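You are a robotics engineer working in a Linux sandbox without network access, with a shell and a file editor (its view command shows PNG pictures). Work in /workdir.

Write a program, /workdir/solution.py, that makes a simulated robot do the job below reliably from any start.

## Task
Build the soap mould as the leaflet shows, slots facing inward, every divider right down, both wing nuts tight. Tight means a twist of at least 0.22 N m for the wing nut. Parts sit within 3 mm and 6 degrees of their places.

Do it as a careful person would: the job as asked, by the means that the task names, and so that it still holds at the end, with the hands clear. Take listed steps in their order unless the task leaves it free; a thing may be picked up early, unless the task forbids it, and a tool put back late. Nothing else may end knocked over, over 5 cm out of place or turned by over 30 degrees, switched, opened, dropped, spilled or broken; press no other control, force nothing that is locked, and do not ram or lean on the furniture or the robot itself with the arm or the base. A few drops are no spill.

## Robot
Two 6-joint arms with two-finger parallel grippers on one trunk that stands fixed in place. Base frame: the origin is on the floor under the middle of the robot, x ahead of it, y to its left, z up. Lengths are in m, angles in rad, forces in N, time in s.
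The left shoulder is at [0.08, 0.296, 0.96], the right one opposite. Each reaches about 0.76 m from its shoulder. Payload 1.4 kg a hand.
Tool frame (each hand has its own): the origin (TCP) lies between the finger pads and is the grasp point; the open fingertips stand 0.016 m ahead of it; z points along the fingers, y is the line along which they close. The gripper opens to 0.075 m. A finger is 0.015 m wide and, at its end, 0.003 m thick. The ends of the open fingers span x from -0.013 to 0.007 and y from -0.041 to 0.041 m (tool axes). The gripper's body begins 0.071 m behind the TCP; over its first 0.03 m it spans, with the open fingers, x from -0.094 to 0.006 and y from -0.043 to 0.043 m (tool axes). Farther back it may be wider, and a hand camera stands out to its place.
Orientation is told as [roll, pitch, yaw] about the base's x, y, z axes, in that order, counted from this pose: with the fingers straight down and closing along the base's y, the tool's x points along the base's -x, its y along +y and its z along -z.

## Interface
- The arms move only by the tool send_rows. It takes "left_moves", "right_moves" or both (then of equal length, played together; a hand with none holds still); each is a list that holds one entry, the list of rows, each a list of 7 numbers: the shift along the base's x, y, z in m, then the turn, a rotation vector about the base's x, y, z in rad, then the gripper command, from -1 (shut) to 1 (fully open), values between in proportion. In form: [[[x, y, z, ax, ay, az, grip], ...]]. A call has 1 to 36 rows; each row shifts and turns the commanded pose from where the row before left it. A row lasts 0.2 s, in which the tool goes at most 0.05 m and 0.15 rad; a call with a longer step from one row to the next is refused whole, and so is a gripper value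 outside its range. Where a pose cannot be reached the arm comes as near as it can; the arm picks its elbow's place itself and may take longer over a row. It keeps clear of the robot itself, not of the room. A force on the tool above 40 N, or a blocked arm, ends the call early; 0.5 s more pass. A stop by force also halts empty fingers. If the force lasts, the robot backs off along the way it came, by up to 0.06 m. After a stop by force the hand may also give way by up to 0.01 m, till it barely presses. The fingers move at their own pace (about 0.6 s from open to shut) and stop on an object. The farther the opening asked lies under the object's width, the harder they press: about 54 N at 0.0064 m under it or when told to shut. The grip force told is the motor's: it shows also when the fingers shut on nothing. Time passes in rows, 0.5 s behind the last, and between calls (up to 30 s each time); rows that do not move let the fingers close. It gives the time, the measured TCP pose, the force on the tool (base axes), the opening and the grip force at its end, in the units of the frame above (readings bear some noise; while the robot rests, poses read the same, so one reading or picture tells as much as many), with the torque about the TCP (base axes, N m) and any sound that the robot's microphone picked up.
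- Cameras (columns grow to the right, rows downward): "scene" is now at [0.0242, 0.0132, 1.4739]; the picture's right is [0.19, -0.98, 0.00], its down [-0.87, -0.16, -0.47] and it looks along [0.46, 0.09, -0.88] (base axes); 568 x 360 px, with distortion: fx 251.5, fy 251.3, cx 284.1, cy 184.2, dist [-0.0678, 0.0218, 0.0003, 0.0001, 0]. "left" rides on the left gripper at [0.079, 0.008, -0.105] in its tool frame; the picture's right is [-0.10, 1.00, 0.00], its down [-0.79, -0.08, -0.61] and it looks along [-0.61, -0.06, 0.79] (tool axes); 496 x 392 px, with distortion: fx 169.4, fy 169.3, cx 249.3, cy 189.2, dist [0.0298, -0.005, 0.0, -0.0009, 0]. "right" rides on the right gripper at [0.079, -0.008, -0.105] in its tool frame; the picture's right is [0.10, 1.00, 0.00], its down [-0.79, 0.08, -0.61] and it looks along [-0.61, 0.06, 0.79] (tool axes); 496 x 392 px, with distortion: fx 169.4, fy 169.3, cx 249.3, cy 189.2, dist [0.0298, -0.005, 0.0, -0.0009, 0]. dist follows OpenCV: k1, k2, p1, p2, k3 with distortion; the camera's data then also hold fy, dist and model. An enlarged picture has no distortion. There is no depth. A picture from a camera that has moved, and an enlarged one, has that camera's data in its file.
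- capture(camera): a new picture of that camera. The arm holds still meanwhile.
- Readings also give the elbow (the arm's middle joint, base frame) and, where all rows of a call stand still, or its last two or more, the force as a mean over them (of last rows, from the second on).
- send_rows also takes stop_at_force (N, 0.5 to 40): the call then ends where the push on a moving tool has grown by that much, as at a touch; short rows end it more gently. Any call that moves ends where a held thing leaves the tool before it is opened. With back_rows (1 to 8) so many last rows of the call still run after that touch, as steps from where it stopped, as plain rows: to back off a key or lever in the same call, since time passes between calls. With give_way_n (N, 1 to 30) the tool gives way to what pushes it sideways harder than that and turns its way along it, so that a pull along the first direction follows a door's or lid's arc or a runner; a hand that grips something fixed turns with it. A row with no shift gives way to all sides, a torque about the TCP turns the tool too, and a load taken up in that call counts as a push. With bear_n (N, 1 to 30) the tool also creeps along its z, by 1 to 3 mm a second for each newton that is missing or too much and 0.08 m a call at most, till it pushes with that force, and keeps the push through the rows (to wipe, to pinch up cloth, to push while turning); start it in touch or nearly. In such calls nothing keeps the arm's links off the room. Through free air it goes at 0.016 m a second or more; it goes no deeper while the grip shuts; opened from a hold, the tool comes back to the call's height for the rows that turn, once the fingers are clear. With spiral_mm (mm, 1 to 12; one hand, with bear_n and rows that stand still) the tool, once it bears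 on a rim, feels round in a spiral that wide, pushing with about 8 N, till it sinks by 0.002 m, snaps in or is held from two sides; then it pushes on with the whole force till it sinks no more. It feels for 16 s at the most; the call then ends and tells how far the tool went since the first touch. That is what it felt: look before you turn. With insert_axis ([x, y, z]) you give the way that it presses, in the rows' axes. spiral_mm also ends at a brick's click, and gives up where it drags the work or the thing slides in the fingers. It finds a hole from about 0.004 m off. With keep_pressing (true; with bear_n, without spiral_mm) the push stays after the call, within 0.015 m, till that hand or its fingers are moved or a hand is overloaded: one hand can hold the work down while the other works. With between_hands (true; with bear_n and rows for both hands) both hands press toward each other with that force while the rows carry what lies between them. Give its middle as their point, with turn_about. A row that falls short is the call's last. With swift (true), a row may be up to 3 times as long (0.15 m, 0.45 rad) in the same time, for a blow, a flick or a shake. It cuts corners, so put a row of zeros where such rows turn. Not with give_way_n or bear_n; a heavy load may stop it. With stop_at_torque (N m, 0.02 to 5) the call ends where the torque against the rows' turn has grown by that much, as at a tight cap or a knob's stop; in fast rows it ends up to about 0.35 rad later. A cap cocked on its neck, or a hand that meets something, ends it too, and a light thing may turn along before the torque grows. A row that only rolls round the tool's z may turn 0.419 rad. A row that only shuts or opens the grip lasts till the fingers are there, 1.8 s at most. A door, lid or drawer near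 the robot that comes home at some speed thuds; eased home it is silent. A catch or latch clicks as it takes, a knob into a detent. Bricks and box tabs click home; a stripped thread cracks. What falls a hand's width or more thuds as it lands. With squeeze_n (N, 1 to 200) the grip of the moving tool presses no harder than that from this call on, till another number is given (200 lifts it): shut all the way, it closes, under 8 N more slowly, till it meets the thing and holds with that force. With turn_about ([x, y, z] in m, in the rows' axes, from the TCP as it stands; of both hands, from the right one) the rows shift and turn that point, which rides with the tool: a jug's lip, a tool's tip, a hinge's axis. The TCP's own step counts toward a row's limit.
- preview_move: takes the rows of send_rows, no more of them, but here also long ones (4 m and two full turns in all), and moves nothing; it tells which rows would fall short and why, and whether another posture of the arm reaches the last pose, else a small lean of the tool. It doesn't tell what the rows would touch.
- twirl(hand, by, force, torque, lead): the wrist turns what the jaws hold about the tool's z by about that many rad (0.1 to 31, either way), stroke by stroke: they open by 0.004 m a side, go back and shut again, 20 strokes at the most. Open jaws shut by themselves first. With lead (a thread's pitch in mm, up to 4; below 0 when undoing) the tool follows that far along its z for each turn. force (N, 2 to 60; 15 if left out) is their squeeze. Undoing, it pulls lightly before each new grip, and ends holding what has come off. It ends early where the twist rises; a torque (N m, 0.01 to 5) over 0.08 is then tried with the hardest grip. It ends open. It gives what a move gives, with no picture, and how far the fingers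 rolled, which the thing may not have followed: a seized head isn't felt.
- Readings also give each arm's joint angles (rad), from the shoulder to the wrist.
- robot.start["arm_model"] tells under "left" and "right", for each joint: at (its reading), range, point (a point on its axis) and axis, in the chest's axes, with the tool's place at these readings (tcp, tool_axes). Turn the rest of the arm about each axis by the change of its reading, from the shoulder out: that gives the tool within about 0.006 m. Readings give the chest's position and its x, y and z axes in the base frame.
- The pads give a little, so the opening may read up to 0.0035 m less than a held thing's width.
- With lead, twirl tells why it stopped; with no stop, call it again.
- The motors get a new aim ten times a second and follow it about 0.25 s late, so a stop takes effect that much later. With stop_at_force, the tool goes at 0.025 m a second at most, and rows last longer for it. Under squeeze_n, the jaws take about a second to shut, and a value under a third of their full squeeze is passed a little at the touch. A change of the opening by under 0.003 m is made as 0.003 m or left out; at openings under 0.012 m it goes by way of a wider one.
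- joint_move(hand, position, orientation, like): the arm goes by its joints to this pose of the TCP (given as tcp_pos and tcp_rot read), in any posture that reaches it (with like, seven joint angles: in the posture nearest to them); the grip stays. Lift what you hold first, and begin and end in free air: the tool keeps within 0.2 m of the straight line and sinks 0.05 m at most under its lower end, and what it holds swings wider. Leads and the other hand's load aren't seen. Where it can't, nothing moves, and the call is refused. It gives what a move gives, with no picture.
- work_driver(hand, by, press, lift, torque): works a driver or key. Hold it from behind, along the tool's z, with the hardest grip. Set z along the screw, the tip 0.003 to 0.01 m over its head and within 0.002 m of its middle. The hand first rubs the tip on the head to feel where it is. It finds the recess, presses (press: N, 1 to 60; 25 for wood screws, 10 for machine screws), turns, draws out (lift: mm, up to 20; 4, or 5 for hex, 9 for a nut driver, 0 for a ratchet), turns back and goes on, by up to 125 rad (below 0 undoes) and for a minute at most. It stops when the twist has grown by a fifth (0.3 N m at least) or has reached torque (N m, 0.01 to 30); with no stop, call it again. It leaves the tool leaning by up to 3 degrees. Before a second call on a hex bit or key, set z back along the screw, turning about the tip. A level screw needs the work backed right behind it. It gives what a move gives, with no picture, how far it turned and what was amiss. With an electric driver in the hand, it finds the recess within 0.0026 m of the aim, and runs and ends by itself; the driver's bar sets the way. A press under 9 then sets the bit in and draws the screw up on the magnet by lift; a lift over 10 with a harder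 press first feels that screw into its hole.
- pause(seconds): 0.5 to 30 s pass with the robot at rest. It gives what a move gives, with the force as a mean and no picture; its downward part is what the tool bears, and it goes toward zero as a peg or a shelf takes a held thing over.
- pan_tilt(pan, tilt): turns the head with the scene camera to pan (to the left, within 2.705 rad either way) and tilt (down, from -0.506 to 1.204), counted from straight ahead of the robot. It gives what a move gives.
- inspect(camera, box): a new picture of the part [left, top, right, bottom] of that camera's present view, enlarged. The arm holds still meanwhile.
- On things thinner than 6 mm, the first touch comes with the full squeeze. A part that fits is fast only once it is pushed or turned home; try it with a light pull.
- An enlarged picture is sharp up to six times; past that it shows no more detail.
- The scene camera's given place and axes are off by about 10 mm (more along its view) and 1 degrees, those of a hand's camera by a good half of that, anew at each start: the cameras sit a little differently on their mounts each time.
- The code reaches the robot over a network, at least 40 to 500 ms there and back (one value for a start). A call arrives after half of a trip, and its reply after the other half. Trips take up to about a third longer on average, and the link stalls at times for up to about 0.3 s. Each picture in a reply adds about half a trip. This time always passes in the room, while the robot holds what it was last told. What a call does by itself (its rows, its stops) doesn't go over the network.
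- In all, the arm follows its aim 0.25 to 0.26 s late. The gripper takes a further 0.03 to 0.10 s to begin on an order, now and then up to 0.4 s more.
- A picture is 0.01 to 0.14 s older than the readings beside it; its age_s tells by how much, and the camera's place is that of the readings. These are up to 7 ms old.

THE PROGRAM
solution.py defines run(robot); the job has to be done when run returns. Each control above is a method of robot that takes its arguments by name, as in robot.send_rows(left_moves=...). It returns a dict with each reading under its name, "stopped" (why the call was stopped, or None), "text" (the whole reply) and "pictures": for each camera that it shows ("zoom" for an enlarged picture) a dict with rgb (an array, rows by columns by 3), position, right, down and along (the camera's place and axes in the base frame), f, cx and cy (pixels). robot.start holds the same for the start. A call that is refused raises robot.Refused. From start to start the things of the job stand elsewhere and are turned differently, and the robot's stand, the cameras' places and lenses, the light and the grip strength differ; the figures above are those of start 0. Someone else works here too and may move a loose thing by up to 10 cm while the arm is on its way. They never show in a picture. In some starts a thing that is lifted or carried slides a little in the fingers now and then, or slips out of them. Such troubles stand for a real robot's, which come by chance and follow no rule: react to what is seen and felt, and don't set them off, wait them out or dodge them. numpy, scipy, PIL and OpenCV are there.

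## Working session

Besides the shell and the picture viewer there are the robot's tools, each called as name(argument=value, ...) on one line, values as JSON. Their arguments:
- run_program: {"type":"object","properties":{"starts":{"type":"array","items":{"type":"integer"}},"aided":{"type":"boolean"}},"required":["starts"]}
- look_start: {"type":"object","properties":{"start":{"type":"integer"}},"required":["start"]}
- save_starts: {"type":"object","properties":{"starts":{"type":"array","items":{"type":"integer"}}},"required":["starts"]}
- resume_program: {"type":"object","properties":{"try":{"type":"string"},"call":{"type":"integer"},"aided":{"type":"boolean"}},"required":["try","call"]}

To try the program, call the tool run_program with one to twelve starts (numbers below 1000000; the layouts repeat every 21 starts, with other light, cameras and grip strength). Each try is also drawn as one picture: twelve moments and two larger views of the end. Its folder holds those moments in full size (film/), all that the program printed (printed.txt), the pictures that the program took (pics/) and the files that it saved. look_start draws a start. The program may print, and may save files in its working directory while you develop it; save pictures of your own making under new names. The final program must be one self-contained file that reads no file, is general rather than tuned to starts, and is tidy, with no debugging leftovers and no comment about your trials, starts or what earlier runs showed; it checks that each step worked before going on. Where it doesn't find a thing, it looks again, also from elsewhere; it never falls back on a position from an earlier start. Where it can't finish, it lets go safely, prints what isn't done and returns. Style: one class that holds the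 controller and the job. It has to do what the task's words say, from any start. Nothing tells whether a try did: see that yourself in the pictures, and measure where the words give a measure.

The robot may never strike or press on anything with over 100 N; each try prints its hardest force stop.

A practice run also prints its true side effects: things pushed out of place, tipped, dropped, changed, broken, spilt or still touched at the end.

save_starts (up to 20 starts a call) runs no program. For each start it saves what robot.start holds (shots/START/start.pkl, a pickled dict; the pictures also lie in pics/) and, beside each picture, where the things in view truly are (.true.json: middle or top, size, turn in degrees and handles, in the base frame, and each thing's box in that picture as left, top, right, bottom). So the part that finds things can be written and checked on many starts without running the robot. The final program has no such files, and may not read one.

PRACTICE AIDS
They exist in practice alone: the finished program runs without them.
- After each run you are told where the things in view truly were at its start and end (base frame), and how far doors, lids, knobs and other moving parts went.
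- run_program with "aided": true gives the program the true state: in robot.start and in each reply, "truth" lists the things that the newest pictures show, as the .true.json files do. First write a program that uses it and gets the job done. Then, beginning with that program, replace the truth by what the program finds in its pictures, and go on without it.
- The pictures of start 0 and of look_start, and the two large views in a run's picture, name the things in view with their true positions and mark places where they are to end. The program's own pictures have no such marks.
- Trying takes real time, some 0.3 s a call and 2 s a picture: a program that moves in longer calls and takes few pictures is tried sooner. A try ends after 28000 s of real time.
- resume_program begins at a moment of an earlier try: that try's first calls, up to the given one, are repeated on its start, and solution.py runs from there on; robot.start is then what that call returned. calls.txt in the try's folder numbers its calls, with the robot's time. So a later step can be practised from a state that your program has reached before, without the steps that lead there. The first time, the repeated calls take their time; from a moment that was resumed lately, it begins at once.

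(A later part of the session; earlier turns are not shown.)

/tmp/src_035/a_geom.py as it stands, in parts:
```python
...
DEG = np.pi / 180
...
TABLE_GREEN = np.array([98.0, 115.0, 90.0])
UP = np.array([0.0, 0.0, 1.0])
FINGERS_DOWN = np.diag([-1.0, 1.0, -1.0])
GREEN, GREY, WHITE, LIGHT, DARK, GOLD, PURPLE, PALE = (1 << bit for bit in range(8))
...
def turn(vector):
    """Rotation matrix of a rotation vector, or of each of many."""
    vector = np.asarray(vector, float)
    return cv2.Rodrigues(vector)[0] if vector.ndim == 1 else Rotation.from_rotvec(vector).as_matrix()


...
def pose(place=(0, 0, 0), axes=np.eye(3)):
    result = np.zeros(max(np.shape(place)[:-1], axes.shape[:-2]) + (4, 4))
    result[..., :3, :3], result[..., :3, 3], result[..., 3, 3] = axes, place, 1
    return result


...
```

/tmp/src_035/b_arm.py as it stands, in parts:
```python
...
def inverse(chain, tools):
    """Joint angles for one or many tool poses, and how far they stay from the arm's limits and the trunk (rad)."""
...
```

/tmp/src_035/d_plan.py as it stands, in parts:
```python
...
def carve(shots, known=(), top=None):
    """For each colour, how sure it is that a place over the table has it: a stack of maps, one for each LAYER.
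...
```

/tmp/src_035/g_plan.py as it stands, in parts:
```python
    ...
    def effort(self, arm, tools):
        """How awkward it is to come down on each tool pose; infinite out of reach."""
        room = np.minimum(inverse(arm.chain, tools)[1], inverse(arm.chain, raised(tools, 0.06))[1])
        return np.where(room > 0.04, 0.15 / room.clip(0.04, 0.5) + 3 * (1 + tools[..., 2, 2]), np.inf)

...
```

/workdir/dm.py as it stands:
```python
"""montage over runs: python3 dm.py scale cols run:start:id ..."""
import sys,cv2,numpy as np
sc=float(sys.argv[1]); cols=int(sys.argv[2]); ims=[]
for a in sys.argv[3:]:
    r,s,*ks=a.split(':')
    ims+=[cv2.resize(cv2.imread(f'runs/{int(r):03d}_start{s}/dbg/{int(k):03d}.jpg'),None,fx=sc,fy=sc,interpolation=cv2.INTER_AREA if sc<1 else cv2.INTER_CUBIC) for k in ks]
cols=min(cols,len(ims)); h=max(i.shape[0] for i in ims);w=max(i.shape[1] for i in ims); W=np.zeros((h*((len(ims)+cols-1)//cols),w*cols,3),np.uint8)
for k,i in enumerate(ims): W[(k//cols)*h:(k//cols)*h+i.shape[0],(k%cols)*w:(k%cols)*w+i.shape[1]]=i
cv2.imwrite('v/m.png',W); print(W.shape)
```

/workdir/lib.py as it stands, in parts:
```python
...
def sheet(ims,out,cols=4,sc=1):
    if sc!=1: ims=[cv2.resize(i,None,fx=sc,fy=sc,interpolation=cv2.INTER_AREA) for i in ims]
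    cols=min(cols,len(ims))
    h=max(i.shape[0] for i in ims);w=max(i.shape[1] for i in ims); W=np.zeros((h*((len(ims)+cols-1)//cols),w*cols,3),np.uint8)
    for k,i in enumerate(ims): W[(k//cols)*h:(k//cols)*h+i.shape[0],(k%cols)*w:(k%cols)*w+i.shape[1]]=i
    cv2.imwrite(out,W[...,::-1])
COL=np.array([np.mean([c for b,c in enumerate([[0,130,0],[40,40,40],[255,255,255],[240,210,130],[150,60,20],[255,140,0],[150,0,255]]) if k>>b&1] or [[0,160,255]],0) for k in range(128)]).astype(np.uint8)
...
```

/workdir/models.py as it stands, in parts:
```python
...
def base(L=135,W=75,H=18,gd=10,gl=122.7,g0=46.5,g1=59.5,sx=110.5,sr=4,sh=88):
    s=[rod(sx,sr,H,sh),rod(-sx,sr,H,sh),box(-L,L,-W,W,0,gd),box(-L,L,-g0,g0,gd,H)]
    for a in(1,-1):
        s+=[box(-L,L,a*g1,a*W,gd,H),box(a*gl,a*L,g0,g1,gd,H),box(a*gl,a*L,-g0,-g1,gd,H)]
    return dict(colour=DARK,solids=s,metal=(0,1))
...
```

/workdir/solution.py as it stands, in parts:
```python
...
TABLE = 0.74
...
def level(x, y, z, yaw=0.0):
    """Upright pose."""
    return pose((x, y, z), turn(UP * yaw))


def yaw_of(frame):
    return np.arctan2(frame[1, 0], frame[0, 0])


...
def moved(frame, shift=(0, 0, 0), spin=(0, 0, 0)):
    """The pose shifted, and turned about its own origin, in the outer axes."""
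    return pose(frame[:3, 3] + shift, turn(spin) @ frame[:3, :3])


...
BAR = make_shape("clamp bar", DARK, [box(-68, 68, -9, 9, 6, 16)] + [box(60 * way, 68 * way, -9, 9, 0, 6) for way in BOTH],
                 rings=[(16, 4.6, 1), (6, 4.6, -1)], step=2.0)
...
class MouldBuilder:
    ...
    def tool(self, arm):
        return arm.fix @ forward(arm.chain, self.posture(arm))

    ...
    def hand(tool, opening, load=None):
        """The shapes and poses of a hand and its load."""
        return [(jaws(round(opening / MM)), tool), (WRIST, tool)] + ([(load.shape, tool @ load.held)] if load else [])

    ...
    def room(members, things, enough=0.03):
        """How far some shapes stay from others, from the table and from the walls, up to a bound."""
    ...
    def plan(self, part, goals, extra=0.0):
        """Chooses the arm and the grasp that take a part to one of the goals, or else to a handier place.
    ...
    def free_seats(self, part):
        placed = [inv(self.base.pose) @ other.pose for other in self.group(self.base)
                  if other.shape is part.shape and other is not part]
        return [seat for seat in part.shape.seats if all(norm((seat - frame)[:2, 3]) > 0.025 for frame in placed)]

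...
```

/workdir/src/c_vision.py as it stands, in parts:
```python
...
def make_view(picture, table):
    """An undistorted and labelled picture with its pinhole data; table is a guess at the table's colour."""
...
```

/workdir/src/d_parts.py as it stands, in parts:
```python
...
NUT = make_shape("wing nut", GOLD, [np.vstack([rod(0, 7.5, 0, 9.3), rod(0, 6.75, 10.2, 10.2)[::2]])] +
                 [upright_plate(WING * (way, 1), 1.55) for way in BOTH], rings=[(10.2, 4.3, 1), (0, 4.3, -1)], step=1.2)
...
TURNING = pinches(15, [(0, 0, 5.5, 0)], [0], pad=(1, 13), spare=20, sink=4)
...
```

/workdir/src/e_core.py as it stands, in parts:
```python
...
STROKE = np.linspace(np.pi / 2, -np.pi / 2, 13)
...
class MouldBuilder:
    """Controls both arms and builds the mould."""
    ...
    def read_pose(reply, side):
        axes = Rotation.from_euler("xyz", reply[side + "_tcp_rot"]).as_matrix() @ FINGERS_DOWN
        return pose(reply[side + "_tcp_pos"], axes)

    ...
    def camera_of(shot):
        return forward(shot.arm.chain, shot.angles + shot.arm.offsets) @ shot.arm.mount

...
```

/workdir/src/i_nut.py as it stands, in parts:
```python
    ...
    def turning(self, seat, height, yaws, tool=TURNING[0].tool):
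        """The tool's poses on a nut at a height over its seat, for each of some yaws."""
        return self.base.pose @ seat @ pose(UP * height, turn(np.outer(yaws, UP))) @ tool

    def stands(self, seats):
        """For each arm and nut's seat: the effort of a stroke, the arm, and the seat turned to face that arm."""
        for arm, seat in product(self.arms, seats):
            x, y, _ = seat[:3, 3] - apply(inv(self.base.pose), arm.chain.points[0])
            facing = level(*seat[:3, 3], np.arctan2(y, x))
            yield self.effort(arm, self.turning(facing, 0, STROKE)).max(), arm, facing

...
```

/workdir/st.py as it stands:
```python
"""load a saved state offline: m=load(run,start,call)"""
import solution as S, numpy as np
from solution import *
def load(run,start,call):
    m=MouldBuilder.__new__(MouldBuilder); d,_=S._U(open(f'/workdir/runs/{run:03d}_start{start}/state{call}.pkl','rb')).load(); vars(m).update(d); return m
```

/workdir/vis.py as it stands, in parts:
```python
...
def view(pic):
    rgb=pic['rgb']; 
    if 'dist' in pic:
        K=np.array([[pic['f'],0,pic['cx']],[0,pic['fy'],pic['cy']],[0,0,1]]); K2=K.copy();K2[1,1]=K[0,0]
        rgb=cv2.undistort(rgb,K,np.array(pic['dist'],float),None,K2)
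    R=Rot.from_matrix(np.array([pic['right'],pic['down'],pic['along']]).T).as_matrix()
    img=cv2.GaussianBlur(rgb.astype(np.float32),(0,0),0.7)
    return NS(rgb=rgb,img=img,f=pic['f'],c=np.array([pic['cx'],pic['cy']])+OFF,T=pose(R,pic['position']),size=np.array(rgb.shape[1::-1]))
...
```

View /workdir/runs/040_start15/film.png

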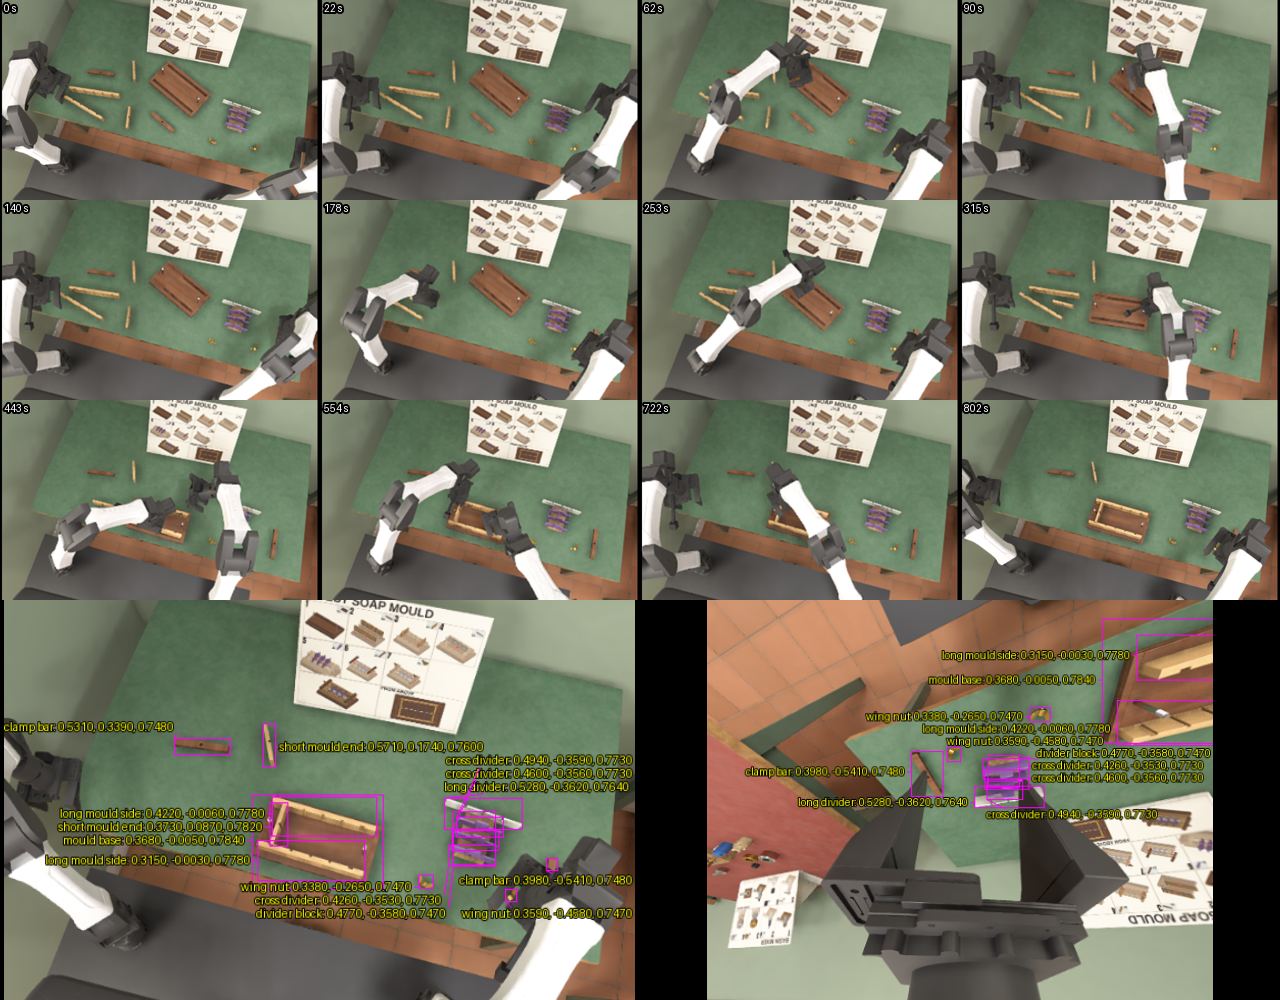

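```bash
cd /workdir && sed -n 328,368p runs/040_start15/calls.txt | cut -c1-110; ls runs/040_start15/pics/*.png | sed 's/.*\///' | tr '\n' ' ' | cut -c1400-2400; cat runs/040_start15/pics/470_left.json
```

```text
328 605.6 s send_rows
329 607.6 s send_rows
330 608.8 s send_rows
331 610.9 s send_rows
332 612.1 s send_rows
333 613.1 s send_rows
334 615.5 s send_rows
335 617.0 s send_rows
336 620.2 s send_rows
337 622.2 s send_rows
338 622.6 s capture
339 624.9 s send_rows
340 625.2 s capture
341 627.5 s send_rows
342 627.8 s capture
343 630.0 s send_rows
344 630.3 s capture
345 632.6 s send_rows
346 632.9 s capture
347 635.4 s send_rows
348 635.7 s capture
349 637.9 s send_rows
350 638.3 s capture
351 640.6 s send_rows
352 640.9 s capture
353 643.3 s send_rows
354 643.6 s capture
355 645.9 s send_rows
356 646.2 s capture
357 648.5 s send_rows
358 648.8 s capture
359 651.3 s send_rows
360 651.6 s capture
361 656.6 s send_rows
362 660.0 s send_rows
363 660.4 s inspect
364 661.0 s inspect
365 665.7 s send_rows
366 666.0 s inspect
367 668.8 s send_rows
368 669.1 s inspect
m.png 318_zoom.png 319_zoom.png 321_zoom.png 323_zoom.png 324_zoom.png 330_zoom.png 333_zoom.png 334_zoom.png 339_zoom.png 341_zoom.png 342_zoom.png 346_zoom.png 349_zoom.png 350_zoom.png 354_zoom.png 356_zoom.png 362_zoom.png 365_zoom.png 366_zoom.png 368_zoom.png 372_zoom.png 384_left.png 386_left.png 388_left.png 390_left.png 392_left.png 394_left.png 396_right.png 398_right.png 400_right.png 402_right.png 405_right.png 407_right.png 410_zoom.png 411_zoom.png 413_zoom.png 415_zoom.png 417_zoom.png 425_left.png 427_left.png 429_left.png 431_left.png 433_left.png 435_left.png 437_right.png 439_right.png 441_right.png 443_right.png 445_right.png 447_right.png 451_zoom.png 452_zoom.png 455_zoom.png 457_zoom.png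 459_zoom.png 466_left.png 468_left.png 470_left.png 472_left.png 474_left.png 477_left.png 479_right.png 481_right.png 483_right.png 485_right.png 487_right.png 489_right.png 492_zoom.png 493_zoom.png 496_zoom.png 498_zoom.png 500_zoom.png 
{"position": [0.2481, 0.0665, 1.0964], "right": [0.7692, 0.639, 0.0153], "down": [0.3647, -0.4584, 0.8105], "along": [0.5248, -0.6178, -0.5855], "f": 169.4, "cx": 249.3, "cy": 189.2, "fy": 169.3, "dist": [0.0298, -0.005, 0.0, -0.0009, 0], "model": "radial", "age_s": 0.021}
```

```bash
cd /workdir && cat >> st.py <<'EOF'
import glob,json,pickle,cv2
def pic(f):
    d=json.load(open(f[:-4]+'.json')); d['rgb']=cv2.imread(f)[...,::-1].copy(); return d
def wides(run,start):
    """list of the wide pictures of a run: (file, side, call)"""
    fs=sorted(glob.glob(f'/workdir/runs/{run:03d}_start{start}/pics/*_left.png')+glob.glob(f'/workdir/runs/{run:03d}_start{start}/pics/*_right.png'),key=lambda f:int(f.split('/')[-1].split('_')[0]))
    fs=[f for f in fs if int(f.split('/')[-1].split('_')[0])>0]
    calls=[int(l.split()[0]) for l in open(f'/workdir/runs/{run:03d}_start{start}/calls.txt') if l.strip().endswith('capture')]
    return [(f,f[:-4].split('_')[-1],c) for f,c in zip(fs[len(fs)-len(calls):],calls)]
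NOM={}
def shots_of(m,run,start,c0,c1):
    out=[]
    for f,side,c in wides(run,start):
        if c0<=c<=c1:
            arm=m.arms[side=='right']
            if side not in NOM:
                s=pickle.load(open('/workdir/shots/0/start.pkl','rb')); NOM[side]=inv(MouldBuilder.read_pose(s,side))@make_view(s['pictures'][side],TABLE_GREEN).stated
            v=make_view(pic(f),arm.table); out.append(Record(arm=arm,angles=inverse(arm.chain,v.stated@inv(NOM[side]))[0],view=v))
    return out
EOF
cat > t_loc.py <<'EOF'
import sys
from st import *
import lib
run,start,call,c0,c1=map(int,sys.argv[1:6])
m=load(run,start,call); sh=shots_of(m,run,start,c0,c1); print(len(sh))
views=[(s.view,m.camera_of(s)) for s in sh]
sha=carve(views,[m.parts[0]],m.top)
def u(a): return (a.clip(0,1)*255).astype(np.uint8)
im=np.dstack([u(sha[LIGHT].max(0)),u(sha[GREEN][0]*0.5+0.25*m.top),u(sha[DARK].max(0))])[::-1,::-1]
cv2.imwrite('v/a.png',im[...,::-1])
lib.sheet([s.view.image.clip(0,255).astype(np.uint8) for s in sh[:6]]+[lib.COL[s.view.labels&127] for s in sh[:6]],'v/m.png',cols=6,sc=0.5)
EOF
export OMP_NUM_THREADS=1; python3 t_loc.py 40 15 331 335 362
```

```text
12
```

View /workdir/v/a.png

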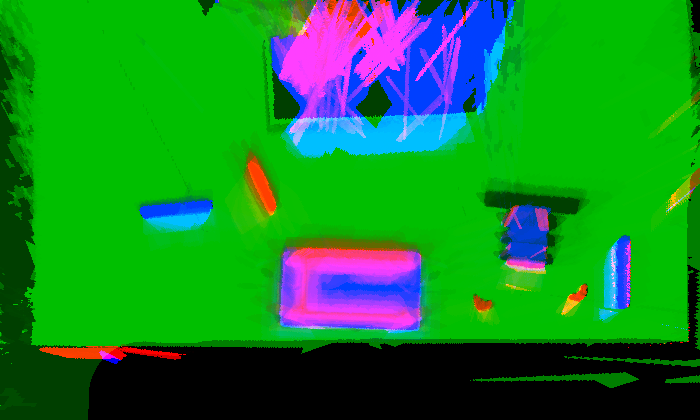

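View /workdir/v/m.png

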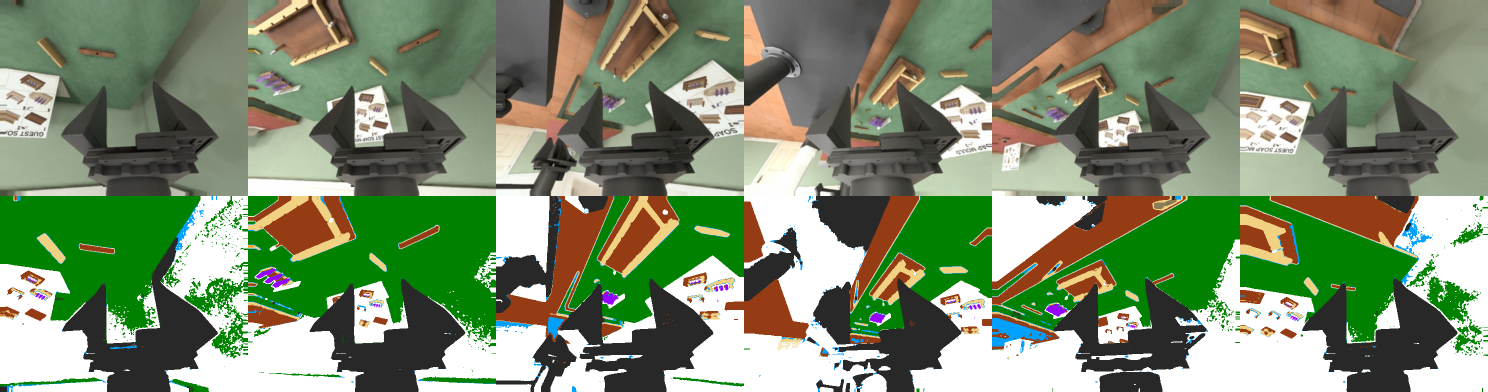

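```bash
cd /workdir && export OMP_NUM_THREADS=1; sed -n 344,362p runs/040_start17/printed.txt | cut -c1-170; grep -n -B7 "Setback" runs/039_start11/printed.txt | head -30 | cut -c1-170; python3 t_loc.py 40 17 547 548 580; python3 dm.py 0.6 3 40:17:$(grep -B4 "did not get round" runs/040_start17/printed.txt | grep '^#' | sed 's/#\([0-9]*\).*/\1/' | tr '\n' ':' | sed 's/:$//')
```

```text
== saved clamp bar call 535 t 988.6
  scores [143.  97.  -5.]
#145 choose l BAR z2.8 0.93/252 shift [ 2.  10.7 -1.5] fix [ 2.9 -0.1  0.2]
  scores [146. 101.  90.  89.  86.  83.  73.  63.]
#146 choose l BAR z2.3 0.92/251 shift [ 0.1 -0.1  0.2] fix [ 0.1 -0.1  0.3]
plan clamp bar [13.7  15.93] left slop (35, 25) tip [18.24  0.   25.58] tilt [-10, -10] to [365.97 106.41 796.  ] -177
  scores [122. 122. 120.  81.  74.  65.  63.]
#147 choose l BAR z2.0 0.88/242 shift [ -4.1 -12.3   1. ] fix [0.7 0.2 0.2]
#148 look l BAR z2.8 0.82/200 shift [-0.3 -1.2 -0.2] fix [-0.   0.   0.2]
  approach miss [ 1.7 -5.7 -3.8  0.6  0.4 -0.2] [-12.    1.6   2.7]
Setback: the jaws did not get round the clamp bar.
  in build > work > fit_in > fetch > pick > approach call 547 t 1014.2
== saved trouble call 547 t 1014.2
located base [0.33] [372.39  -6.1  740.  ] 92
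located divider block [0.49] [ 558. -356.  740.] 60
located clamp bar [0.33 0.17 0.19] [682. -62. 740.] 134
located wing nut [0.54 0.38 0.35] [ 327.82 -322.89  747.57] 58
located wing nut [0.46 0.37 0.32] [ 379.18 -244.36  747.57] 150
  scores [948.]
309-  scores [155. 108.  91.  91.  89.  87.  68.  59.]
310-#129 choose l BAR z2.3 0.96/256 shift [ 0.1 -0.   0.1] fix [0.1 0.  0.3]
311-plan clamp bar [13.81 13.82] left slop (35, 25) tip [44.  0. 26.] tilt [0, 0] to [472.54 169.58 796.  ] 176
312-  scores [111. 111. 111.  65.  57.  48.  48.]
313-#130 choose l BAR z2.6 0.98/192 shift [ -2.7 -15.7  -0.1] fix [-1.   0.1 -0. ]
314-#131 look l BAR z3.8 0.99/193 shift [0.4 0.7 0.1] fix [-0.7 -0.1  0. ]
315-  approach miss [-0.5 -6.1 -5.6  0.8  0.2 -0.3] [9.5 1.6 1.6]
316:Setback: the jaws did not get round the clamp bar.
--
331-  scores [151. 105.  89.  88.  87.  83.  69.  55.]
332-#135 choose l BAR z2.4 0.97/255 shift [ 0. -0.  0.] fix [0.1 0.  0.3]
333-plan clamp bar [13.92 13.75] left slop (0, 25) tip [ 6.41  0.   24.69] tilt [-20, -20] to [420. 360. 740.] 90
334-  scores [99. 99. 51. 40. 31. 29. 13.]
335-#136 choose l BAR z1.8 0.97/201 shift [0.9 0.3 0.2] fix [-1.  -0.1  0.1]
336-#137 look l BAR z2.4 0.87/232 shift [-0.1  1.1  0.1] fix [-0.7 -0.1  0.2]
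337-  approach miss [ 3.7  8.8 -6.7 -1.2  0.8  0. ] [ 2.  -0.3  3. ]
338:Setback: the jaws did not get round the clamp bar.
--
353-  scores [152. 114.  96.  92.  87.  81.  70.  59.]
354-#141 choose l BAR z2.5 0.95/254 shift [ 0.1 -0.   0. ] fix [0.1 0.  0.3]
355-plan clamp bar [13.96 13.7 ] left slop (0, 25) tip [ 6.41  0.   24.69] tilt [-20, -20] to [420. 360. 740.] -90
356-  scores [100. 100.  50.  40.  29.  29.  15.]
357-#142 choose l BAR z1.9 0.98/204 shift [1.2 0.6 0.2] fix [-1.2 -0.1  0.1]
358-#143 look l BAR z2.3 0.84/225 shift [-0.3  2.   0.1] fix [-0.5 -0.1  0.2]
359-  approach miss [ 3.3  7.8 -6.6 -0.9  0.9 -0.1] [ 3.2 -0.5  3.6]
360:Setback: the jaws did not get round the clamp bar.
--
375-  scores [153. 116.  98.  93.  88.  83.  74.  62.]
376-#147 choose l BAR z2.5 0.95/254 shift [ 0. -0.  0.] fix [0.1 0.  0.3]
377-plan clamp bar [13.97 13.62] left slop (0, -25) tip [-6.41  0.   24.69] tilt [-20, -20] to [420. 360. 740.] -90
12
(233, 596, 3)
```

```bash
cd /workdir && export OMP_NUM_THREADS=1; cat > t_far.py <<'EOF'
import json,glob,numpy as np
for s in range(20):
    seen={}
    for f in glob.glob(f'shots/{s}/pics/*.true.json'):
        d=json.load(open(f))
        for t in (d if isinstance(d,list) else d.get('things',d.get('truth'))):
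            p=t.get('middle') or t.get('top'); seen[(t['name'],round(p[0],2),round(p[1],2))]=(p,t.get('turn_deg',t.get('turn')))
    out=[]
    for (n,_,_),(p,yaw) in seen.items():
        dy=abs(p[1])-0.296; r=np.hypot(p[0]-0.06,dy); rad=np.degrees(np.arctan2(dy*np.sign(p[1]),p[0]-0.06))
        if n!='leaflet' and (r>0.54 or p[0]<0.27): out.append(f"{n.split()[-1] if 'divider' not in n else n[:5]}({p[0]:.2f},{p[1]:.2f}) r{r:.2f} a{(yaw-rad+90)%180-90:.0f}")
    print(s,len(seen),' '.join(out))
EOF
head -c 600 shots/3/pics/000_scene.true.json; echo; python3 t_far.py
```

```text
{"time_s": 0.0, "things": [{"name": "mould base", "centre": [0.559, 0.067, 0.784], "size": [0.27, 0.15, 0.088], "yaw": 100.0, "tilt": 0, "foot_top_z": [0.74, 0.828], "box": [209, 140, 275, 210]}, {"name": "long mould side", "centre": [0.349, 0.492, 0.764], "size": [0.244, 0.012, 0.048], "yaw": 87.0, "tilt": 0, "foot_top_z": [0.74, 0.788], "box": [143, 259, 224, 323]}, {"name": "short mould end", "centre": [0.513, 0.309, 0.76], "size": [0.1, 0.01, 0.04], "yaw": -157.0, "tilt": 0, "foot_top_z": [0.74, 0.78], "box": [188, 209, 219, 229]}, {"name": "clamp bar", "centre": [0.367, 0.098, 0.748], "siTraceback (most recent call last):
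  File "/workdir/t_far.py", line 7, in <module>
    p=t.get('middle') or t.get('top'); seen[(t['name'],round(p[0],2),round(p[1],2))]=(p,t.get('turn_deg',t.get('turn')))
                                                             ~^^^
TypeError: 'NoneType' object is not subscriptable
```

```bash
cd /workdir && export OMP_NUM_THREADS=1; sed -i "s/p=t.get('middle') or t.get('top')/p=t['centre']/; s/t.get('turn_deg',t.get('turn'))/t['yaw']/" t_far.py; python3 t_far.py
```

```text
0 14 side(0.65,0.53) r0.64 a-24 end(0.62,0.28) r0.57 a-74 long (0.58,-0.16) r0.54 a-72
1 14 
2 14 
3 14 base(0.56,0.07) r0.55 a-55 end(0.62,0.28) r0.56 a-59
4 14 bar(0.71,0.42) r0.66 a-42 long (0.58,-0.15) r0.54 a90
5 15 end(0.63,0.16) r0.59 a-38
6 14 base(0.61,0.12) r0.57 a-63
7 14 bar(0.60,0.27) r0.54 a-4
8 13 end(0.66,0.48) r0.62 a-14 bar(0.65,0.37) r0.59 a-23 long (0.60,-0.19) r0.55 a46
9 14 end(0.65,0.44) r0.60 a82 end(0.72,0.38) r0.67 a86 long (0.61,-0.17) r0.57 a-85
10 13 end(0.69,0.07) r0.67 a86 bar(0.69,0.20) r0.63 a56 long (0.69,-0.37) r0.63 a-89 cross(0.62,-0.36) r0.56 a-89 cross(0.65,-0.37) r0.60 a-89
11 14 base(0.65,0.06) r0.64 a-64 bar(0.71,0.34) r0.65 a-20
12 14 side(0.26,0.23) r0.21 a-79 end(0.63,0.44) r0.59 a74 nut(0.26,-0.14) r0.26 a22
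13 14 end(0.63,0.33) r0.57 a-76 bar(0.63,0.01) r0.64 a-68 end(0.69,0.53) r0.67 a59
14 14 end(0.68,0.18) r0.63 a-80 bar(0.64,0.47) r0.61 a75
15 14 base(0.55,-0.06) r0.54 a37
16 14 base(0.61,0.02) r0.62 a-63 end(0.71,0.39) r0.65 a-89 end(0.72,0.17) r0.67 a-68 bar(0.65,0.31) r0.59 a5
17 14 bar(0.71,0.20) r0.65 a-6 long (0.61,-0.37) r0.56 a71
18 14 side(0.24,0.35) r0.19 a56 cross(0.22,-0.26) r0.17 a58 cross(0.26,-0.27) r0.20 a63 nut(0.27,-0.42) r0.24 a35
19 14 bar(0.70,0.34) r0.64 a40
```

```bash
cd /workdir && export OMP_NUM_THREADS=1; cat > t_reach.py <<'EOF'
from st import *
m=load(40,17,535); arm=m.arms[0]
print(arm.chain.limits/DEG, arm.chain.points)
for z in (0.75,0.765):
  for name,f in (('cam in',lambda t:turn([0,-t*DEG,0])@FINGERS_DOWN),('cam side',lambda t:turn([0,-t*DEG,0])@turn(UP*np.pi/2)@FINGERS_DOWN)):
    out=[]
    for t in (0,7,15,20,25,30,38,45,60,75):
        r=np.arange(0.1,0.8,0.005); T=pose(np.c_[0.06+r,0*r+0.296,0*r+z],f(t))@pose((0,0,-0.016))
        ok=np.isfinite(m.effort(arm,T)); out.append(f'{t}:{r[ok].min():.2f}-{r[ok].max():.3f}' if ok.any() else f'{t}:none')
    print(z,name,' '.join(out))
EOF
python3 t_reach.py
```

```text
[[ -63.27  148.73]
 [ -87.56  118.44]
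 [ -88.33   84.67]
 [ -87.3    88.7 ]
 [ -89.04   86.96]
 [-122.61  113.39]] [[0.06 0.3  0.92]
 [0.08 0.3  0.96]
 [0.08 0.3  1.22]
 [0.33 0.3  1.28]
 [0.4  0.3  1.28]
 [0.4  0.3  1.28]]
0.75 cam in 0:0.25-0.475 7:0.26-0.505 15:0.27-0.545 20:0.28-0.565 25:0.29-0.590 30:0.30-0.610 38:0.30-0.650 45:0.31-0.675 60:0.34-0.730 75:0.49-0.755
0.75 cam side 0:0.17-0.520 7:0.18-0.550 15:0.20-0.585 20:0.21-0.610 25:0.22-0.630 30:0.24-0.650 38:0.27-0.685 45:0.29-0.710 60:0.40-0.745 75:0.53-0.755
0.765 cam in 0:0.24-0.470 7:0.26-0.505 15:0.27-0.540 20:0.28-0.565 25:0.29-0.585 30:0.30-0.610 38:0.30-0.645 45:0.31-0.675 60:0.32-0.730 75:0.48-0.760
0.765 cam side 0:0.17-0.515 7:0.18-0.545 15:0.20-0.585 20:0.21-0.605 25:0.22-0.630 30:0.24-0.650 38:0.27-0.685 45:0.30-0.710 60:0.38-0.745 75:0.52-0.760
```

```bash
cd /workdir && export OMP_NUM_THREADS=1; cat > t_plan.py <<'EOF'
import sys,time
from st import *
import solution as S
m=load(40,17,535); arm=m.arms[0]
part=[p for p in m.parts if p.shape is BAR and not p.done][0]
part.pose=level(0.697,0.195,TABLE,165*DEG)
print(m.parts[0].pose)
things=m.things(part)
for g in BAR.grasps:
    T=part.pose@g.tool; e=m.effort(arm,T)
    if np.isfinite(e): print((g.tool@(0,0,.016,1))[:3]*1e3,round(np.arcsin(-T[2,0])/DEG),round(g.cost,2),e.round(2),round(m.room(m.hand(T,g.opening),things)*1e3,1))
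seats=m.free_seats(part); seats+=[s@level(0,0,0,np.pi) for s in seats]
t=time.time(); m.plan(part,m.base.pose@np.array(seats)); print(time.time()-t)
EOF
python3 t_plan.py
```

```text
[[ 0.02  1.    0.    0.79]
 [-1.    0.02  0.   -0.14]
 [ 0.    0.    1.    0.74]
 [ 0.    0.    0.    1.  ]]
[-0.79  0.   10.62] 38 0 1.98 18.3
[-0.71  0.   10.71] 45 0 1.18 10.7
[-22.71   0.    10.71] 45 0.38 1.41 10.7
[21.21  0.   10.62] 38 0.1 0.94 18.3
[21.29  0.   10.71] 45 0.1 1.18 10.7
[44.13  0.   10.5 ] 30 0.8 0.88 19.0
[44.21  0.   10.62] 38 0.8 0.94 18.3
[44.29  0.   10.71] 45 0.8 1.18 10.7
plan clamp bar [15.66  8.41] left slop (0, 0) tip [31.06 -0.   23.22] tilt [38, 38] to [390. 270. 740.] -150
1.4373137950897217
```

```bash
cd /workdir && export OMP_NUM_THREADS=1; cat > t_plan.py <<'EOF'
import sys,time
from st import *
import solution as S
m=load(40,17,547); arm=m.arms[0]
part=[p for p in m.parts if p.shape is BAR and not p.done][0]
print(part.pose, yaw_of(part.pose)/DEG)
for d in ((0,0),(0.004,0.012)):
  part.pose=moved(part.pose,(*d,0))
  things=m.things(part)
  for g in BAR.grasps:
    T=part.pose@g.tool; e=m.effort(arm,T)
    if np.isfinite(e): print((g.tool@(0,0,.016,1))[:3]*1e3,round(np.arcsin(-T[2,0])/DEG),round(g.cost,2),e.round(2),round(m.room(m.hand(T,g.opening),things)*1e3,1))
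  seats=m.free_seats(part); seats+=[s@level(0,0,0,np.pi) for s in seats]
  t=time.time(); m.plan(part,m.base.pose@np.array(seats)); print(time.time()-t)
EOF
python3 t_plan.py
```

```text
[[-0.27  0.96 -0.    0.71]
 [-0.96 -0.27 -0.    0.19]
 [-0.    0.    1.    0.74]
 [ 0.    0.    0.    1.  ]] -105.51738998392587
plan clamp bar [13.64 15.8 ] left slop (35, 25) tip [18.24  0.   25.58] tilt [-10, -10] to [365.97 106.41 796.  ] -177
1.5859813690185547
plan clamp bar [14.11 15.93] left slop (35, 25) tip [18.24  0.   25.58] tilt [-10, -10] to [365.97 106.41 796.  ] -177
1.3862535953521729
```

```bash
cd /workdir && export OMP_NUM_THREADS=1; sed -n 312,352p runs/040_start18/printed.txt | cut -c1-150; grep -n -B9 -A1 "did not get round" runs/039_start12/printed.txt | cut -c1-210
```

```text
#131 look l BASE z1.6 0.85/295 0.92/94 0.89/141 0.94/142 0.93/139 0.95/167 1.00/183 0.98/159 0.94/79 1.00/124 0.92/122 shift [ 1.4 -2.1  0.2] fix [-1.
  watch [418 418 418 407 406 337 337 331 271 256 231 199 184 148 137] [ 0.36 -0.41  0.97]
#132 side r BAR z3.5 0.93/290 0.00/16 0.86/10 0.67/72 1.00/120 0.94/155 0.97/154 0.92/137 0.92/105 0.00/36 0.82/213 shift [0. 0. 0.] fix [0. 0. 0.]
   change [ 0.8  0.2 -1.9  0.7 -1.1 -0. ]
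#133 look l BASE z6.0 1.00/78 0.96/49 0.00/0 0.97/51 0.94/139 0.93/115 1.00/95 0.00/0 0.97/139 0.00/0 0.93/176 shift [0.7 1.4 0.1] fix [ 0.3 -0.1  0. 
  from [-0.6 -0.3 28.  -0.2  0.   0. ]
#134 side r BAR z4.0 0.64/210 0.00/0 1.00/16 1.00/43 0.00/2 1.00/145 0.80/105 0.00/0 0.93/92 0.00/0 0.90/217 shift [0. 0. 0.] fix [0. 0. 0.]
   change [ 0.9  0.8 -0.1  0.  -0.2 -0.1]
  at [ 0.3 -0.  16.4  0.1 -0.1 -0.2] [ 4.  -7.4  0.3]
#135 side r BAR z4.0 0.71/212 0.00/0 0.00/0 1.00/16 1.00/46 0.98/127 0.86/97 0.00/0 0.00/0 0.00/0 0.98/205 shift [0. 0. 0.] fix [0. 0. 0.]
   change [ 0.1  0.6  0.4  0.   0.  -0. ]
  at [ 0.4 -0.7  0.5 -0.4 -0.2 -0.1] [ 2.5 -3.   3.2]
#136 side r BAR z3.9 0.88/263 0.00/10 0.96/48 1.00/101 1.00/118 1.00/138 0.80/119 0.00/0 0.00/0 0.00/0 0.96/244 shift [0. 0. 0.] fix [0. 0. 0.]
   change [ 0.4  0.3  0.  -0.1 -0.   0. ]
  at [ 0.4  0.3  0.  -0.1 -0.   0. ] [-5.   9.  -1.8]
== saved clamp bar call 467 t 740.2
  scores [ 66.  65.  37.  -5.  -6.  -7.  -8. -16.]
#137 choose r NUT z4.1 0.76/145 shift [2.7 1.7 5.7] fix [-0.5  0.  -0. ]
  scores [ 67.  65. -39. -39.]
#138 choose r NUT z5.9 0.81/151 shift [ 0.  -0.1 -0.1] fix [-0.3  0.  -0. ]
plan wing nut [2.06] right slop (0, 0) tip [ 0.   11.76 19.63] tilt [32, -38] to [ 330.   -450.    742.84] 150
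#139 look r NUT z6.0 0.00/0 shift [-0.  0.  0.] fix [ 0. -0. -0.]
Setback: the wing nut is no longer in its place.
  in build > work > fasten > start_nut > set_aside > fetch > pick > approach call 473 t 757.0
== saved trouble call 473 t 757.0
located base [0.35] [350.98  -5.76 740.  ] 86
located divider block [0.58] [ 286. -272.  740.] -106
located wing nut [0.58 0.4  0.47] [ 208.76 -419.25  747.57] -163
located wing nut [0.44 0.36 0.35] [ 393.28 -385.35  747.57] -74
  scores [1013.]
#140 choose r BASE z1.7 0.75/252 0.93/117 0.93/162 0.95/165 0.79/153 1.00/140 0.89/205 0.94/127 0.99/224 1.00/118 0.72/126 shift [ 2.   1.8 -0.1] fix 
  scores [1026.]
#141 choose r BASE z1.8 0.76/256 0.93/112 0.93/158 0.95/166 0.79/167 0.98/142 0.89/193 0.85/121 0.98/221 1.00/116 0.86/134 shift [-0.1  0.2  0. ] fix 
== saved stock call 506 t 798.2
  scores [ 65.  65.  48.  46.  -4.  -7.  -7. -17.]
#142 choose r NUT z3.9 0.82/135 shift [  4.3  -0.6 -11.7] fix [-2.1  0.   0. ]
  scores [ 66.  65. -33. -34.]
#143 choose r NUT z5.9 0.74/134 shift [ 0.1  0.  -0. ] fix [-0.6  0.  -0. ]
plan wing nut [inf inf] left slop (0, 0) tip [0.   9.32 4.88] tilt [-38, -28] to [ 240.   -540.    742.84] 30
Setback: the wing nut is out of reach.
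  in build > work > fasten > start_nut > set_aside > fetch > plan call 509 t 803.0
47-#17 look r NUT z6.0 0.63/114 shift [1.8 0.  0.5] fix [-1.5 -0.  -0. ]
48-  LAG call 117 right [0. 0. 0.] q [  46.    9.   48.   32.    9. -106.] None (row 2: the arm would meet the robot's body; short by 0.004 m and 0.017 rad)
49-  LAG call 118 right [0. 0. 0.] q [  46.    9.   48.   32.    9. -106.] None (row 1: the arm would meet the robot's body; short by 0.004 m and 0.017 rad)
50-  LAG call 119 right [0. 0. 0.] q [  46.    9.   48.   32.    9. -106.] None (row 1: the arm would meet the robot's body; short by 0.005 m and 0.017 rad)
51-#18 look r NUT z6.0 0.74/123 shift [ 0.7 -0.4 -0. ] fix [-0.7  0.   0. ]
52-  LAG call 121 right [0. 0. 0.] q [  46.    9.   48.   32.    9. -106.] None (row 1: the arm would meet the robot's body; short by 0.009 m and 0.035 rad)
53-  LAG call 122 right [0. 0. 0.] q [  46.    9.   48.   32.    9. -106.] None (row 1: the arm would meet the robot's body; short by 0.009 m and 0.035 rad)
54-  LAG call 123 right [0. 0. 0.] q [  46.    9.   48.   32.    9. -106.] None (row 2: the arm would meet the robot's body; short by 0.006 m and 0.035 rad)
55-  approach miss [ -3.1  -1.4 -39.3  -0.6  -3.4   0.4] [0.1 0.4 0.3]
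56:Setback: the jaws did not get round the wing nut.
57-  in build > work > bring_base > set_aside > fetch > pick > approach call 123 t 190.9
```

```bash
cd /workdir && export OMP_NUM_THREADS=1; sed -n 385,418p runs/040_start16/printed.txt | cut -c1-190 | sed 's/\( [01]\.[0-9][0-9]\/[0-9]*\)\{8\}/ ../'; python3 dm.py 0.7 3 40:16:178:179:180:181:182:190
```

```text
plan wing nut [2.13] right slop (0, 0) tip [ 0.   11.76 19.63] tilt [30, -38] to [ 450.   -390.    742.84] 150
#163 look r NUT z6.0 0.84/158 shift [ 1.9 -2.6  0.1] fix [ 1.5  0.1 -0. ]
#164 look r NUT z6.0 0.79/154 shift [ 0.4 -0.6 -0.3] fix [ 1.2  0.1 -0. ]
  approach miss [-0.6 -1.2  2.4  0.2 -0.2 -0.3] [ 0.1 -0.2  3.6]
  width 0.037 0.037
#165 load r NUT z6.0 0.76/145 shift [0. 0. 0.] fix [0. 0. 0.] held [ 0.5 -0.3 -1.4 -0.  -2.3 -1.1]
#166 load r NUT z6.0 0.71/144 shift [0. 0. 0.] fix [0. 0. 0.] held [ 0.2 -0.   0.1 -0.2 -2.1  1.1]
  put [-3.  -1.4 -1.  -0.4  0.7 -0.3] [ 0.4 -0.9  1.2]
#167 look r NUT z6.0 0.71/117 shift [-6.2 -4.5 -1.1] fix [-3.2  0.1 -0. ]
plan wing nut [6.36 9.18] right slop (0, 0) tip [-0. -1. 27.] tilt [0, 0] to [466.59 -76.28 812.  ] -133
#168 look r NUT z6.0 0.65/132 shift [-0.1 -0.9 -0.5] fix [-1.6  0.1 -0.1]
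#169 look r NUT z6.0 0.69/145 shift [ 0.1 -0.7 -0.2] fix [ 0.7  0.2 -0.1]
  approach miss [-1.2  0.6  4.3 -0.1 -0.1 -0.3] [-1.1  0.6 -0.1]
  width 0.037 0.037
#170 load r NUT z6.0 0.72/145 shift [0. 0. 0.] fix [0. 0. 0.] held [ 0.2 -0.4 -0.4  1.5  0.2 -0.5]
#171 load r NUT z6.0 0.80/165 shift [0. 0. 0.] fix [0. 0. 0.] held [ 0.1  0.4  0.6  0.4  0.  -0.3]
#172 look r BASE z1.9 .. 0.00/195 0.89/85 0.95/103 0.94/161 shift [-2.1  1.5  0.4] fix [ 0.1  0.  -0.1] held [-0.3  0.1  0.  
  watch [180 180 180  18 161 161 161 131 131 131  58  58 150 150 150] [0.2  0.17 1.01]
#173 side l NUT z3.3 .. 0.99/238 1.00/121 0.00/0 0.93/146 shift [0. 0. 0.] fix [0. 0. 0.]
   change [-0.1 -0.1 -3.3 -0.1 -0.3  0. ]
#174 look r BASE z6.0 .. 1.00/208 0.82/98 0.00/0 0.76/291 shift [ 0.9 -0.7 -0.2] fix [ 0.6  0.2 -0. ] held [ 0.7 -1.7  0.5  0.6 -0. 
  from [ 0.7  1.2 16.4 -0.  -0.2 -0.2]
#175 side l NUT z4.1 .. 0.99/217 0.94/116 0.00/0 0.95/138 shift [0. 0. 0.] fix [0. 0. 0.]
   change [-0.  -0.1 -0.1 -0.1 -0.1  0. ]
  at [-0.   0.1  8.1  0.  -0.2 -0.1] [-2.6 -1.4 -0.9]
#176 side l NUT z4.1 .. 0.96/212 1.00/118 0.00/0 0.94/139 shift [0. 0. 0.] fix [0. 0. 0.]
   change [ 0.5 -0.1 -0.1 -0.1 -0.5  0. ]
  at [-0.1  0.2  8.1  0.2 -0.2 -0. ] [2.5 1.9 3.5]
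#177 look l BASE z1.6 .. 0.95/158 0.97/100 0.90/87 0.96/162 shift [-1.2  2.  -0.4] fix [-1.3 -0.  -0.5]
  watch [196 179 169 169 141 141 130 130 160 141 141 126 115 101 101] [ 0.46 -0.43  1.02]
#178 look l NUT z4.1 .. 0.00/68 1.00/61 0.00/0 0.64/71 shift [ 2.3 -3.7  0.3] fix [-1.1  0.1  0.2]
  nut 8.14 89 width 0.0
Setback: the jaws did not shut on the wing nut.
  in build > work > fasten > take_nut call 645 t 1190.3
(544, 1041, 3)
```

View /workdir/v/m.png

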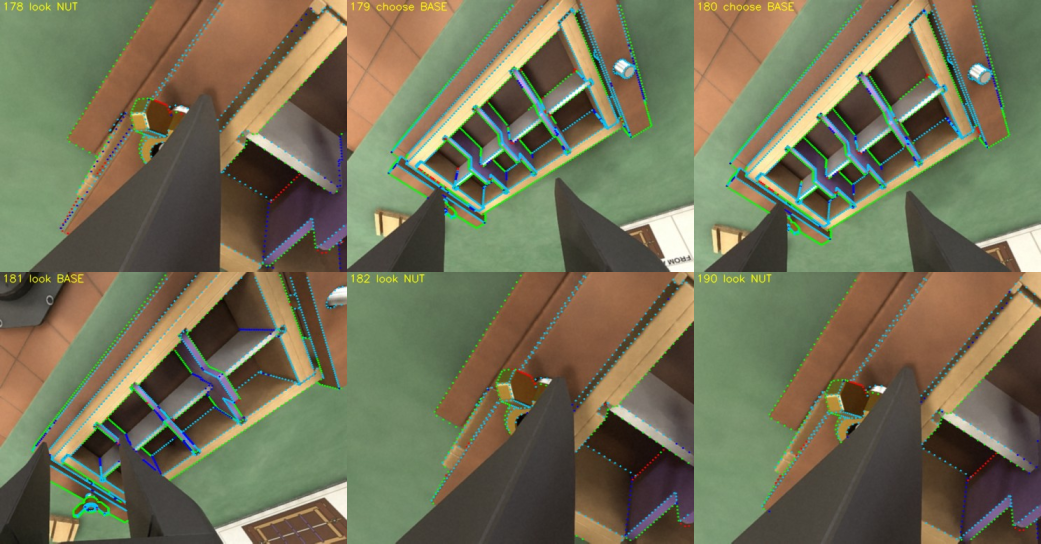

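```bash
cd /workdir && export OMP_NUM_THREADS=1; cat > t_reach.py <<'EOF'
from st import *
m=load(40,16,645); arm=m.arms[1]
print(arm.offsets/DEG, m.base.pose[:3,3], m.floor[1][:3,3])
for z in (0.0,0.01,0.02,0.04,0.06):
    out=[]
    for r in (0.42,0.43,0.44,0.45,0.46,0.47,0.48):
        T=pose((0.06+r,-0.296,0.812+z))@TURNING[0].tool
        q,room=inverse(arm.chain,T); out.append(f'{r}:{room:.2f}(q4 {q[3]/DEG:.0f} q3 {q[2]/DEG:.0f})')
    print(z,' '.join(out))
for e,a,f in m.stands(NUT.seats): print(e,a.side,(m.base.pose@f)[:3,3],[inverse(a.chain,m.turning(f,h,STROKE))[1].min().round(3) for h in (0,.01,.02,.06)])
EOF
python3 t_reach.py; grep -E "^edge|^base" runs/0{37,38,39,40}_start*/printed.txt | awk -F: '{if($2~/^edge/)e[$1]=$2; else b[$1]=$2} END{for(k in e)print k,e[k],b[k]}' | sort | cut -c6-130
```

```text
[ 1.28  0.22 -0.52 -1.3  -0.5  -0.56] [0.46 0.03 0.74] [0.37 0.   0.74]
0.0 0.42:0.43(q4 62 q3 -22) 0.43:0.39(q4 64 q3 -26) 0.44:0.35(q4 67 q3 -32) 0.45:0.29(q4 70 q3 -38) 0.46:0.23(q4 73 q3 -45) 0.47:0.15(q4 78 q3 -55) 0.48:-0.05(q4 89 q3 -76)
0.01 0.42:0.40(q4 64 q3 -23) 0.43:0.36(q4 66 q3 -28) 0.44:0.31(q4 69 q3 -33) 0.45:0.26(q4 72 q3 -40) 0.46:0.20(q4 75 q3 -47) 0.47:0.11(q4 81 q3 -58) 0.48:-0.10(q4 90 q3 -76)
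0.02 0.42:0.36(q4 66 q3 -24) 0.43:0.32(q4 68 q3 -29) 0.44:0.28(q4 71 q3 -35) 0.45:0.22(q4 74 q3 -42) 0.46:0.16(q4 78 q3 -50) 0.47:0.05(q4 84 q3 -62) 0.48:-0.16(q4 91 q3 -76)
0.04 0.42:0.29(q4 70 q3 -27) 0.43:0.25(q4 72 q3 -33) 0.44:0.20(q4 75 q3 -39) 0.45:0.14(q4 78 q3 -46) 0.46:0.06(q4 83 q3 -56) 0.47:-0.11(q4 93 q3 -76) 0.48:-0.29(q4 93 q3 -76)
0.06 0.42:0.22(q4 74 q3 -31) 0.43:0.18(q4 77 q3 -37) 0.44:0.12(q4 80 q3 -44) 0.45:0.05(q4 84 q3 -52) 0.46:-0.07(q4 91 q3 -66) 0.47:-0.21(q4 95 q3 -76) 0.48:-0.43(q4 95 q3 -76)
0.6863039114987212 left [0.46 0.14 0.81] [np.float64(0.434), np.float64(0.401), np.float64(0.367), np.float64(0.219)]
inf left [ 0.47 -0.08  0.81] [np.float64(-1.871), np.float64(-1.923), np.float64(-1.979), np.float64(-2.251)]
inf right [0.46 0.14 0.81] [np.float64(-3.068), np.float64(-3.12), np.float64(-3.177), np.float64(-3.448)]
inf right [ 0.47 -0.08  0.81] [np.float64(0.208), np.float64(0.169), np.float64(0.126), np.float64(-0.154)]
037_start1/printed.txt edge 0.2158977656027513 0.04062274560841877 base [355.46 -44.4 ] 91.11118738110083 left 0.008765003238
037_start3/printed.txt edge 0.26779143227991364 -0.031424862943487786 base [354.97   1.26] -88.82730492687297 left 0.00738358
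037_start5/printed.txt edge 0.21352791992471074 -0.003508646717815707 base [349.06 -56.39] 90.73827102777268 left 0.004301317
037_start6/printed.txt edge 0.3200366403923997 -0.02621675045743817 base [410.23  27.89] 89.28993377270669 left 0.00803962120
037_start7/printed.txt edge 0.26769083913221453 -0.006303724928366799 base [360.41 -20.15] 86.09380792918233 left 0.007918787
037_start8/printed.txt edge 0.2666877039929189 0.001989707204606865 base [359.77   7.67] 86.0645330199208 left 0.011106563404
039_start0/printed.txt edge 0.26716783889781026 0.00783889781024465 base [360.34  20.82] 90.81697257313498 left 0.00208241660
039_start10/printed.txt edge 0.37162467639969066 0.0018192568335835418 base [466.69 -61.88] 94.09657969683582 left 0.01463375
039_start11/printed.txt edge 0.3673738350283908 -0.014736400180526516 base [466.1   60.71] 86.46053740264826 left 0.012899809
039_start12/printed.txt edge 0.22515699304833972 0.06556447691118178 base [349.23  52.8 ] -87.63794207880379 left 0.009020690
039_start13/printed.txt edge 0.3359745911395195 -0.002551717623350846 base [417.95  80.95] 86.70320236344374 left 0.008449549
039_start14/printed.txt edge 0.2760104677239348 0.016182009649058485 base [365.48  68.51] 90.0027528987419 left 0.00964032411
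039_start4/printed.txt edge 0.26285113035325075 0.011130353250697 base [344.48  79.09] 89.5499046411331 left 0.00645157021385
039_start9/printed.txt edge 0.3057551162750016 0.023687703573090302 base [393.05  45.14] 87.78813717161658 left 0.01235458049
040_start15/printed.txt edge 0.26027671792072943 -0.00899636498490326 base [357.45  -2.55] 87.92478801756336 left 0.011724413
040_start16/printed.txt edge 0.3706203797348782 -0.019620265121697737 base [462.29  34.06] 90.56401694847267 left 0.006828965
040_start17/printed.txt edge 0.2686767070051885 0.008135576616951815 base [366.52  -4.31] 92.28653152086805 left 0.0116998904
040_start18/printed.txt edge 0.1746075111516945 -0.055345991162609916 base [351.34  -3.07] 85.57527795144341 left 0.010393528
040_start19/printed.txt edge 0.27100773981828424 -0.0036887531443404575 base [367.33   9.37] 90.97136771317001 left 0.0131375
```

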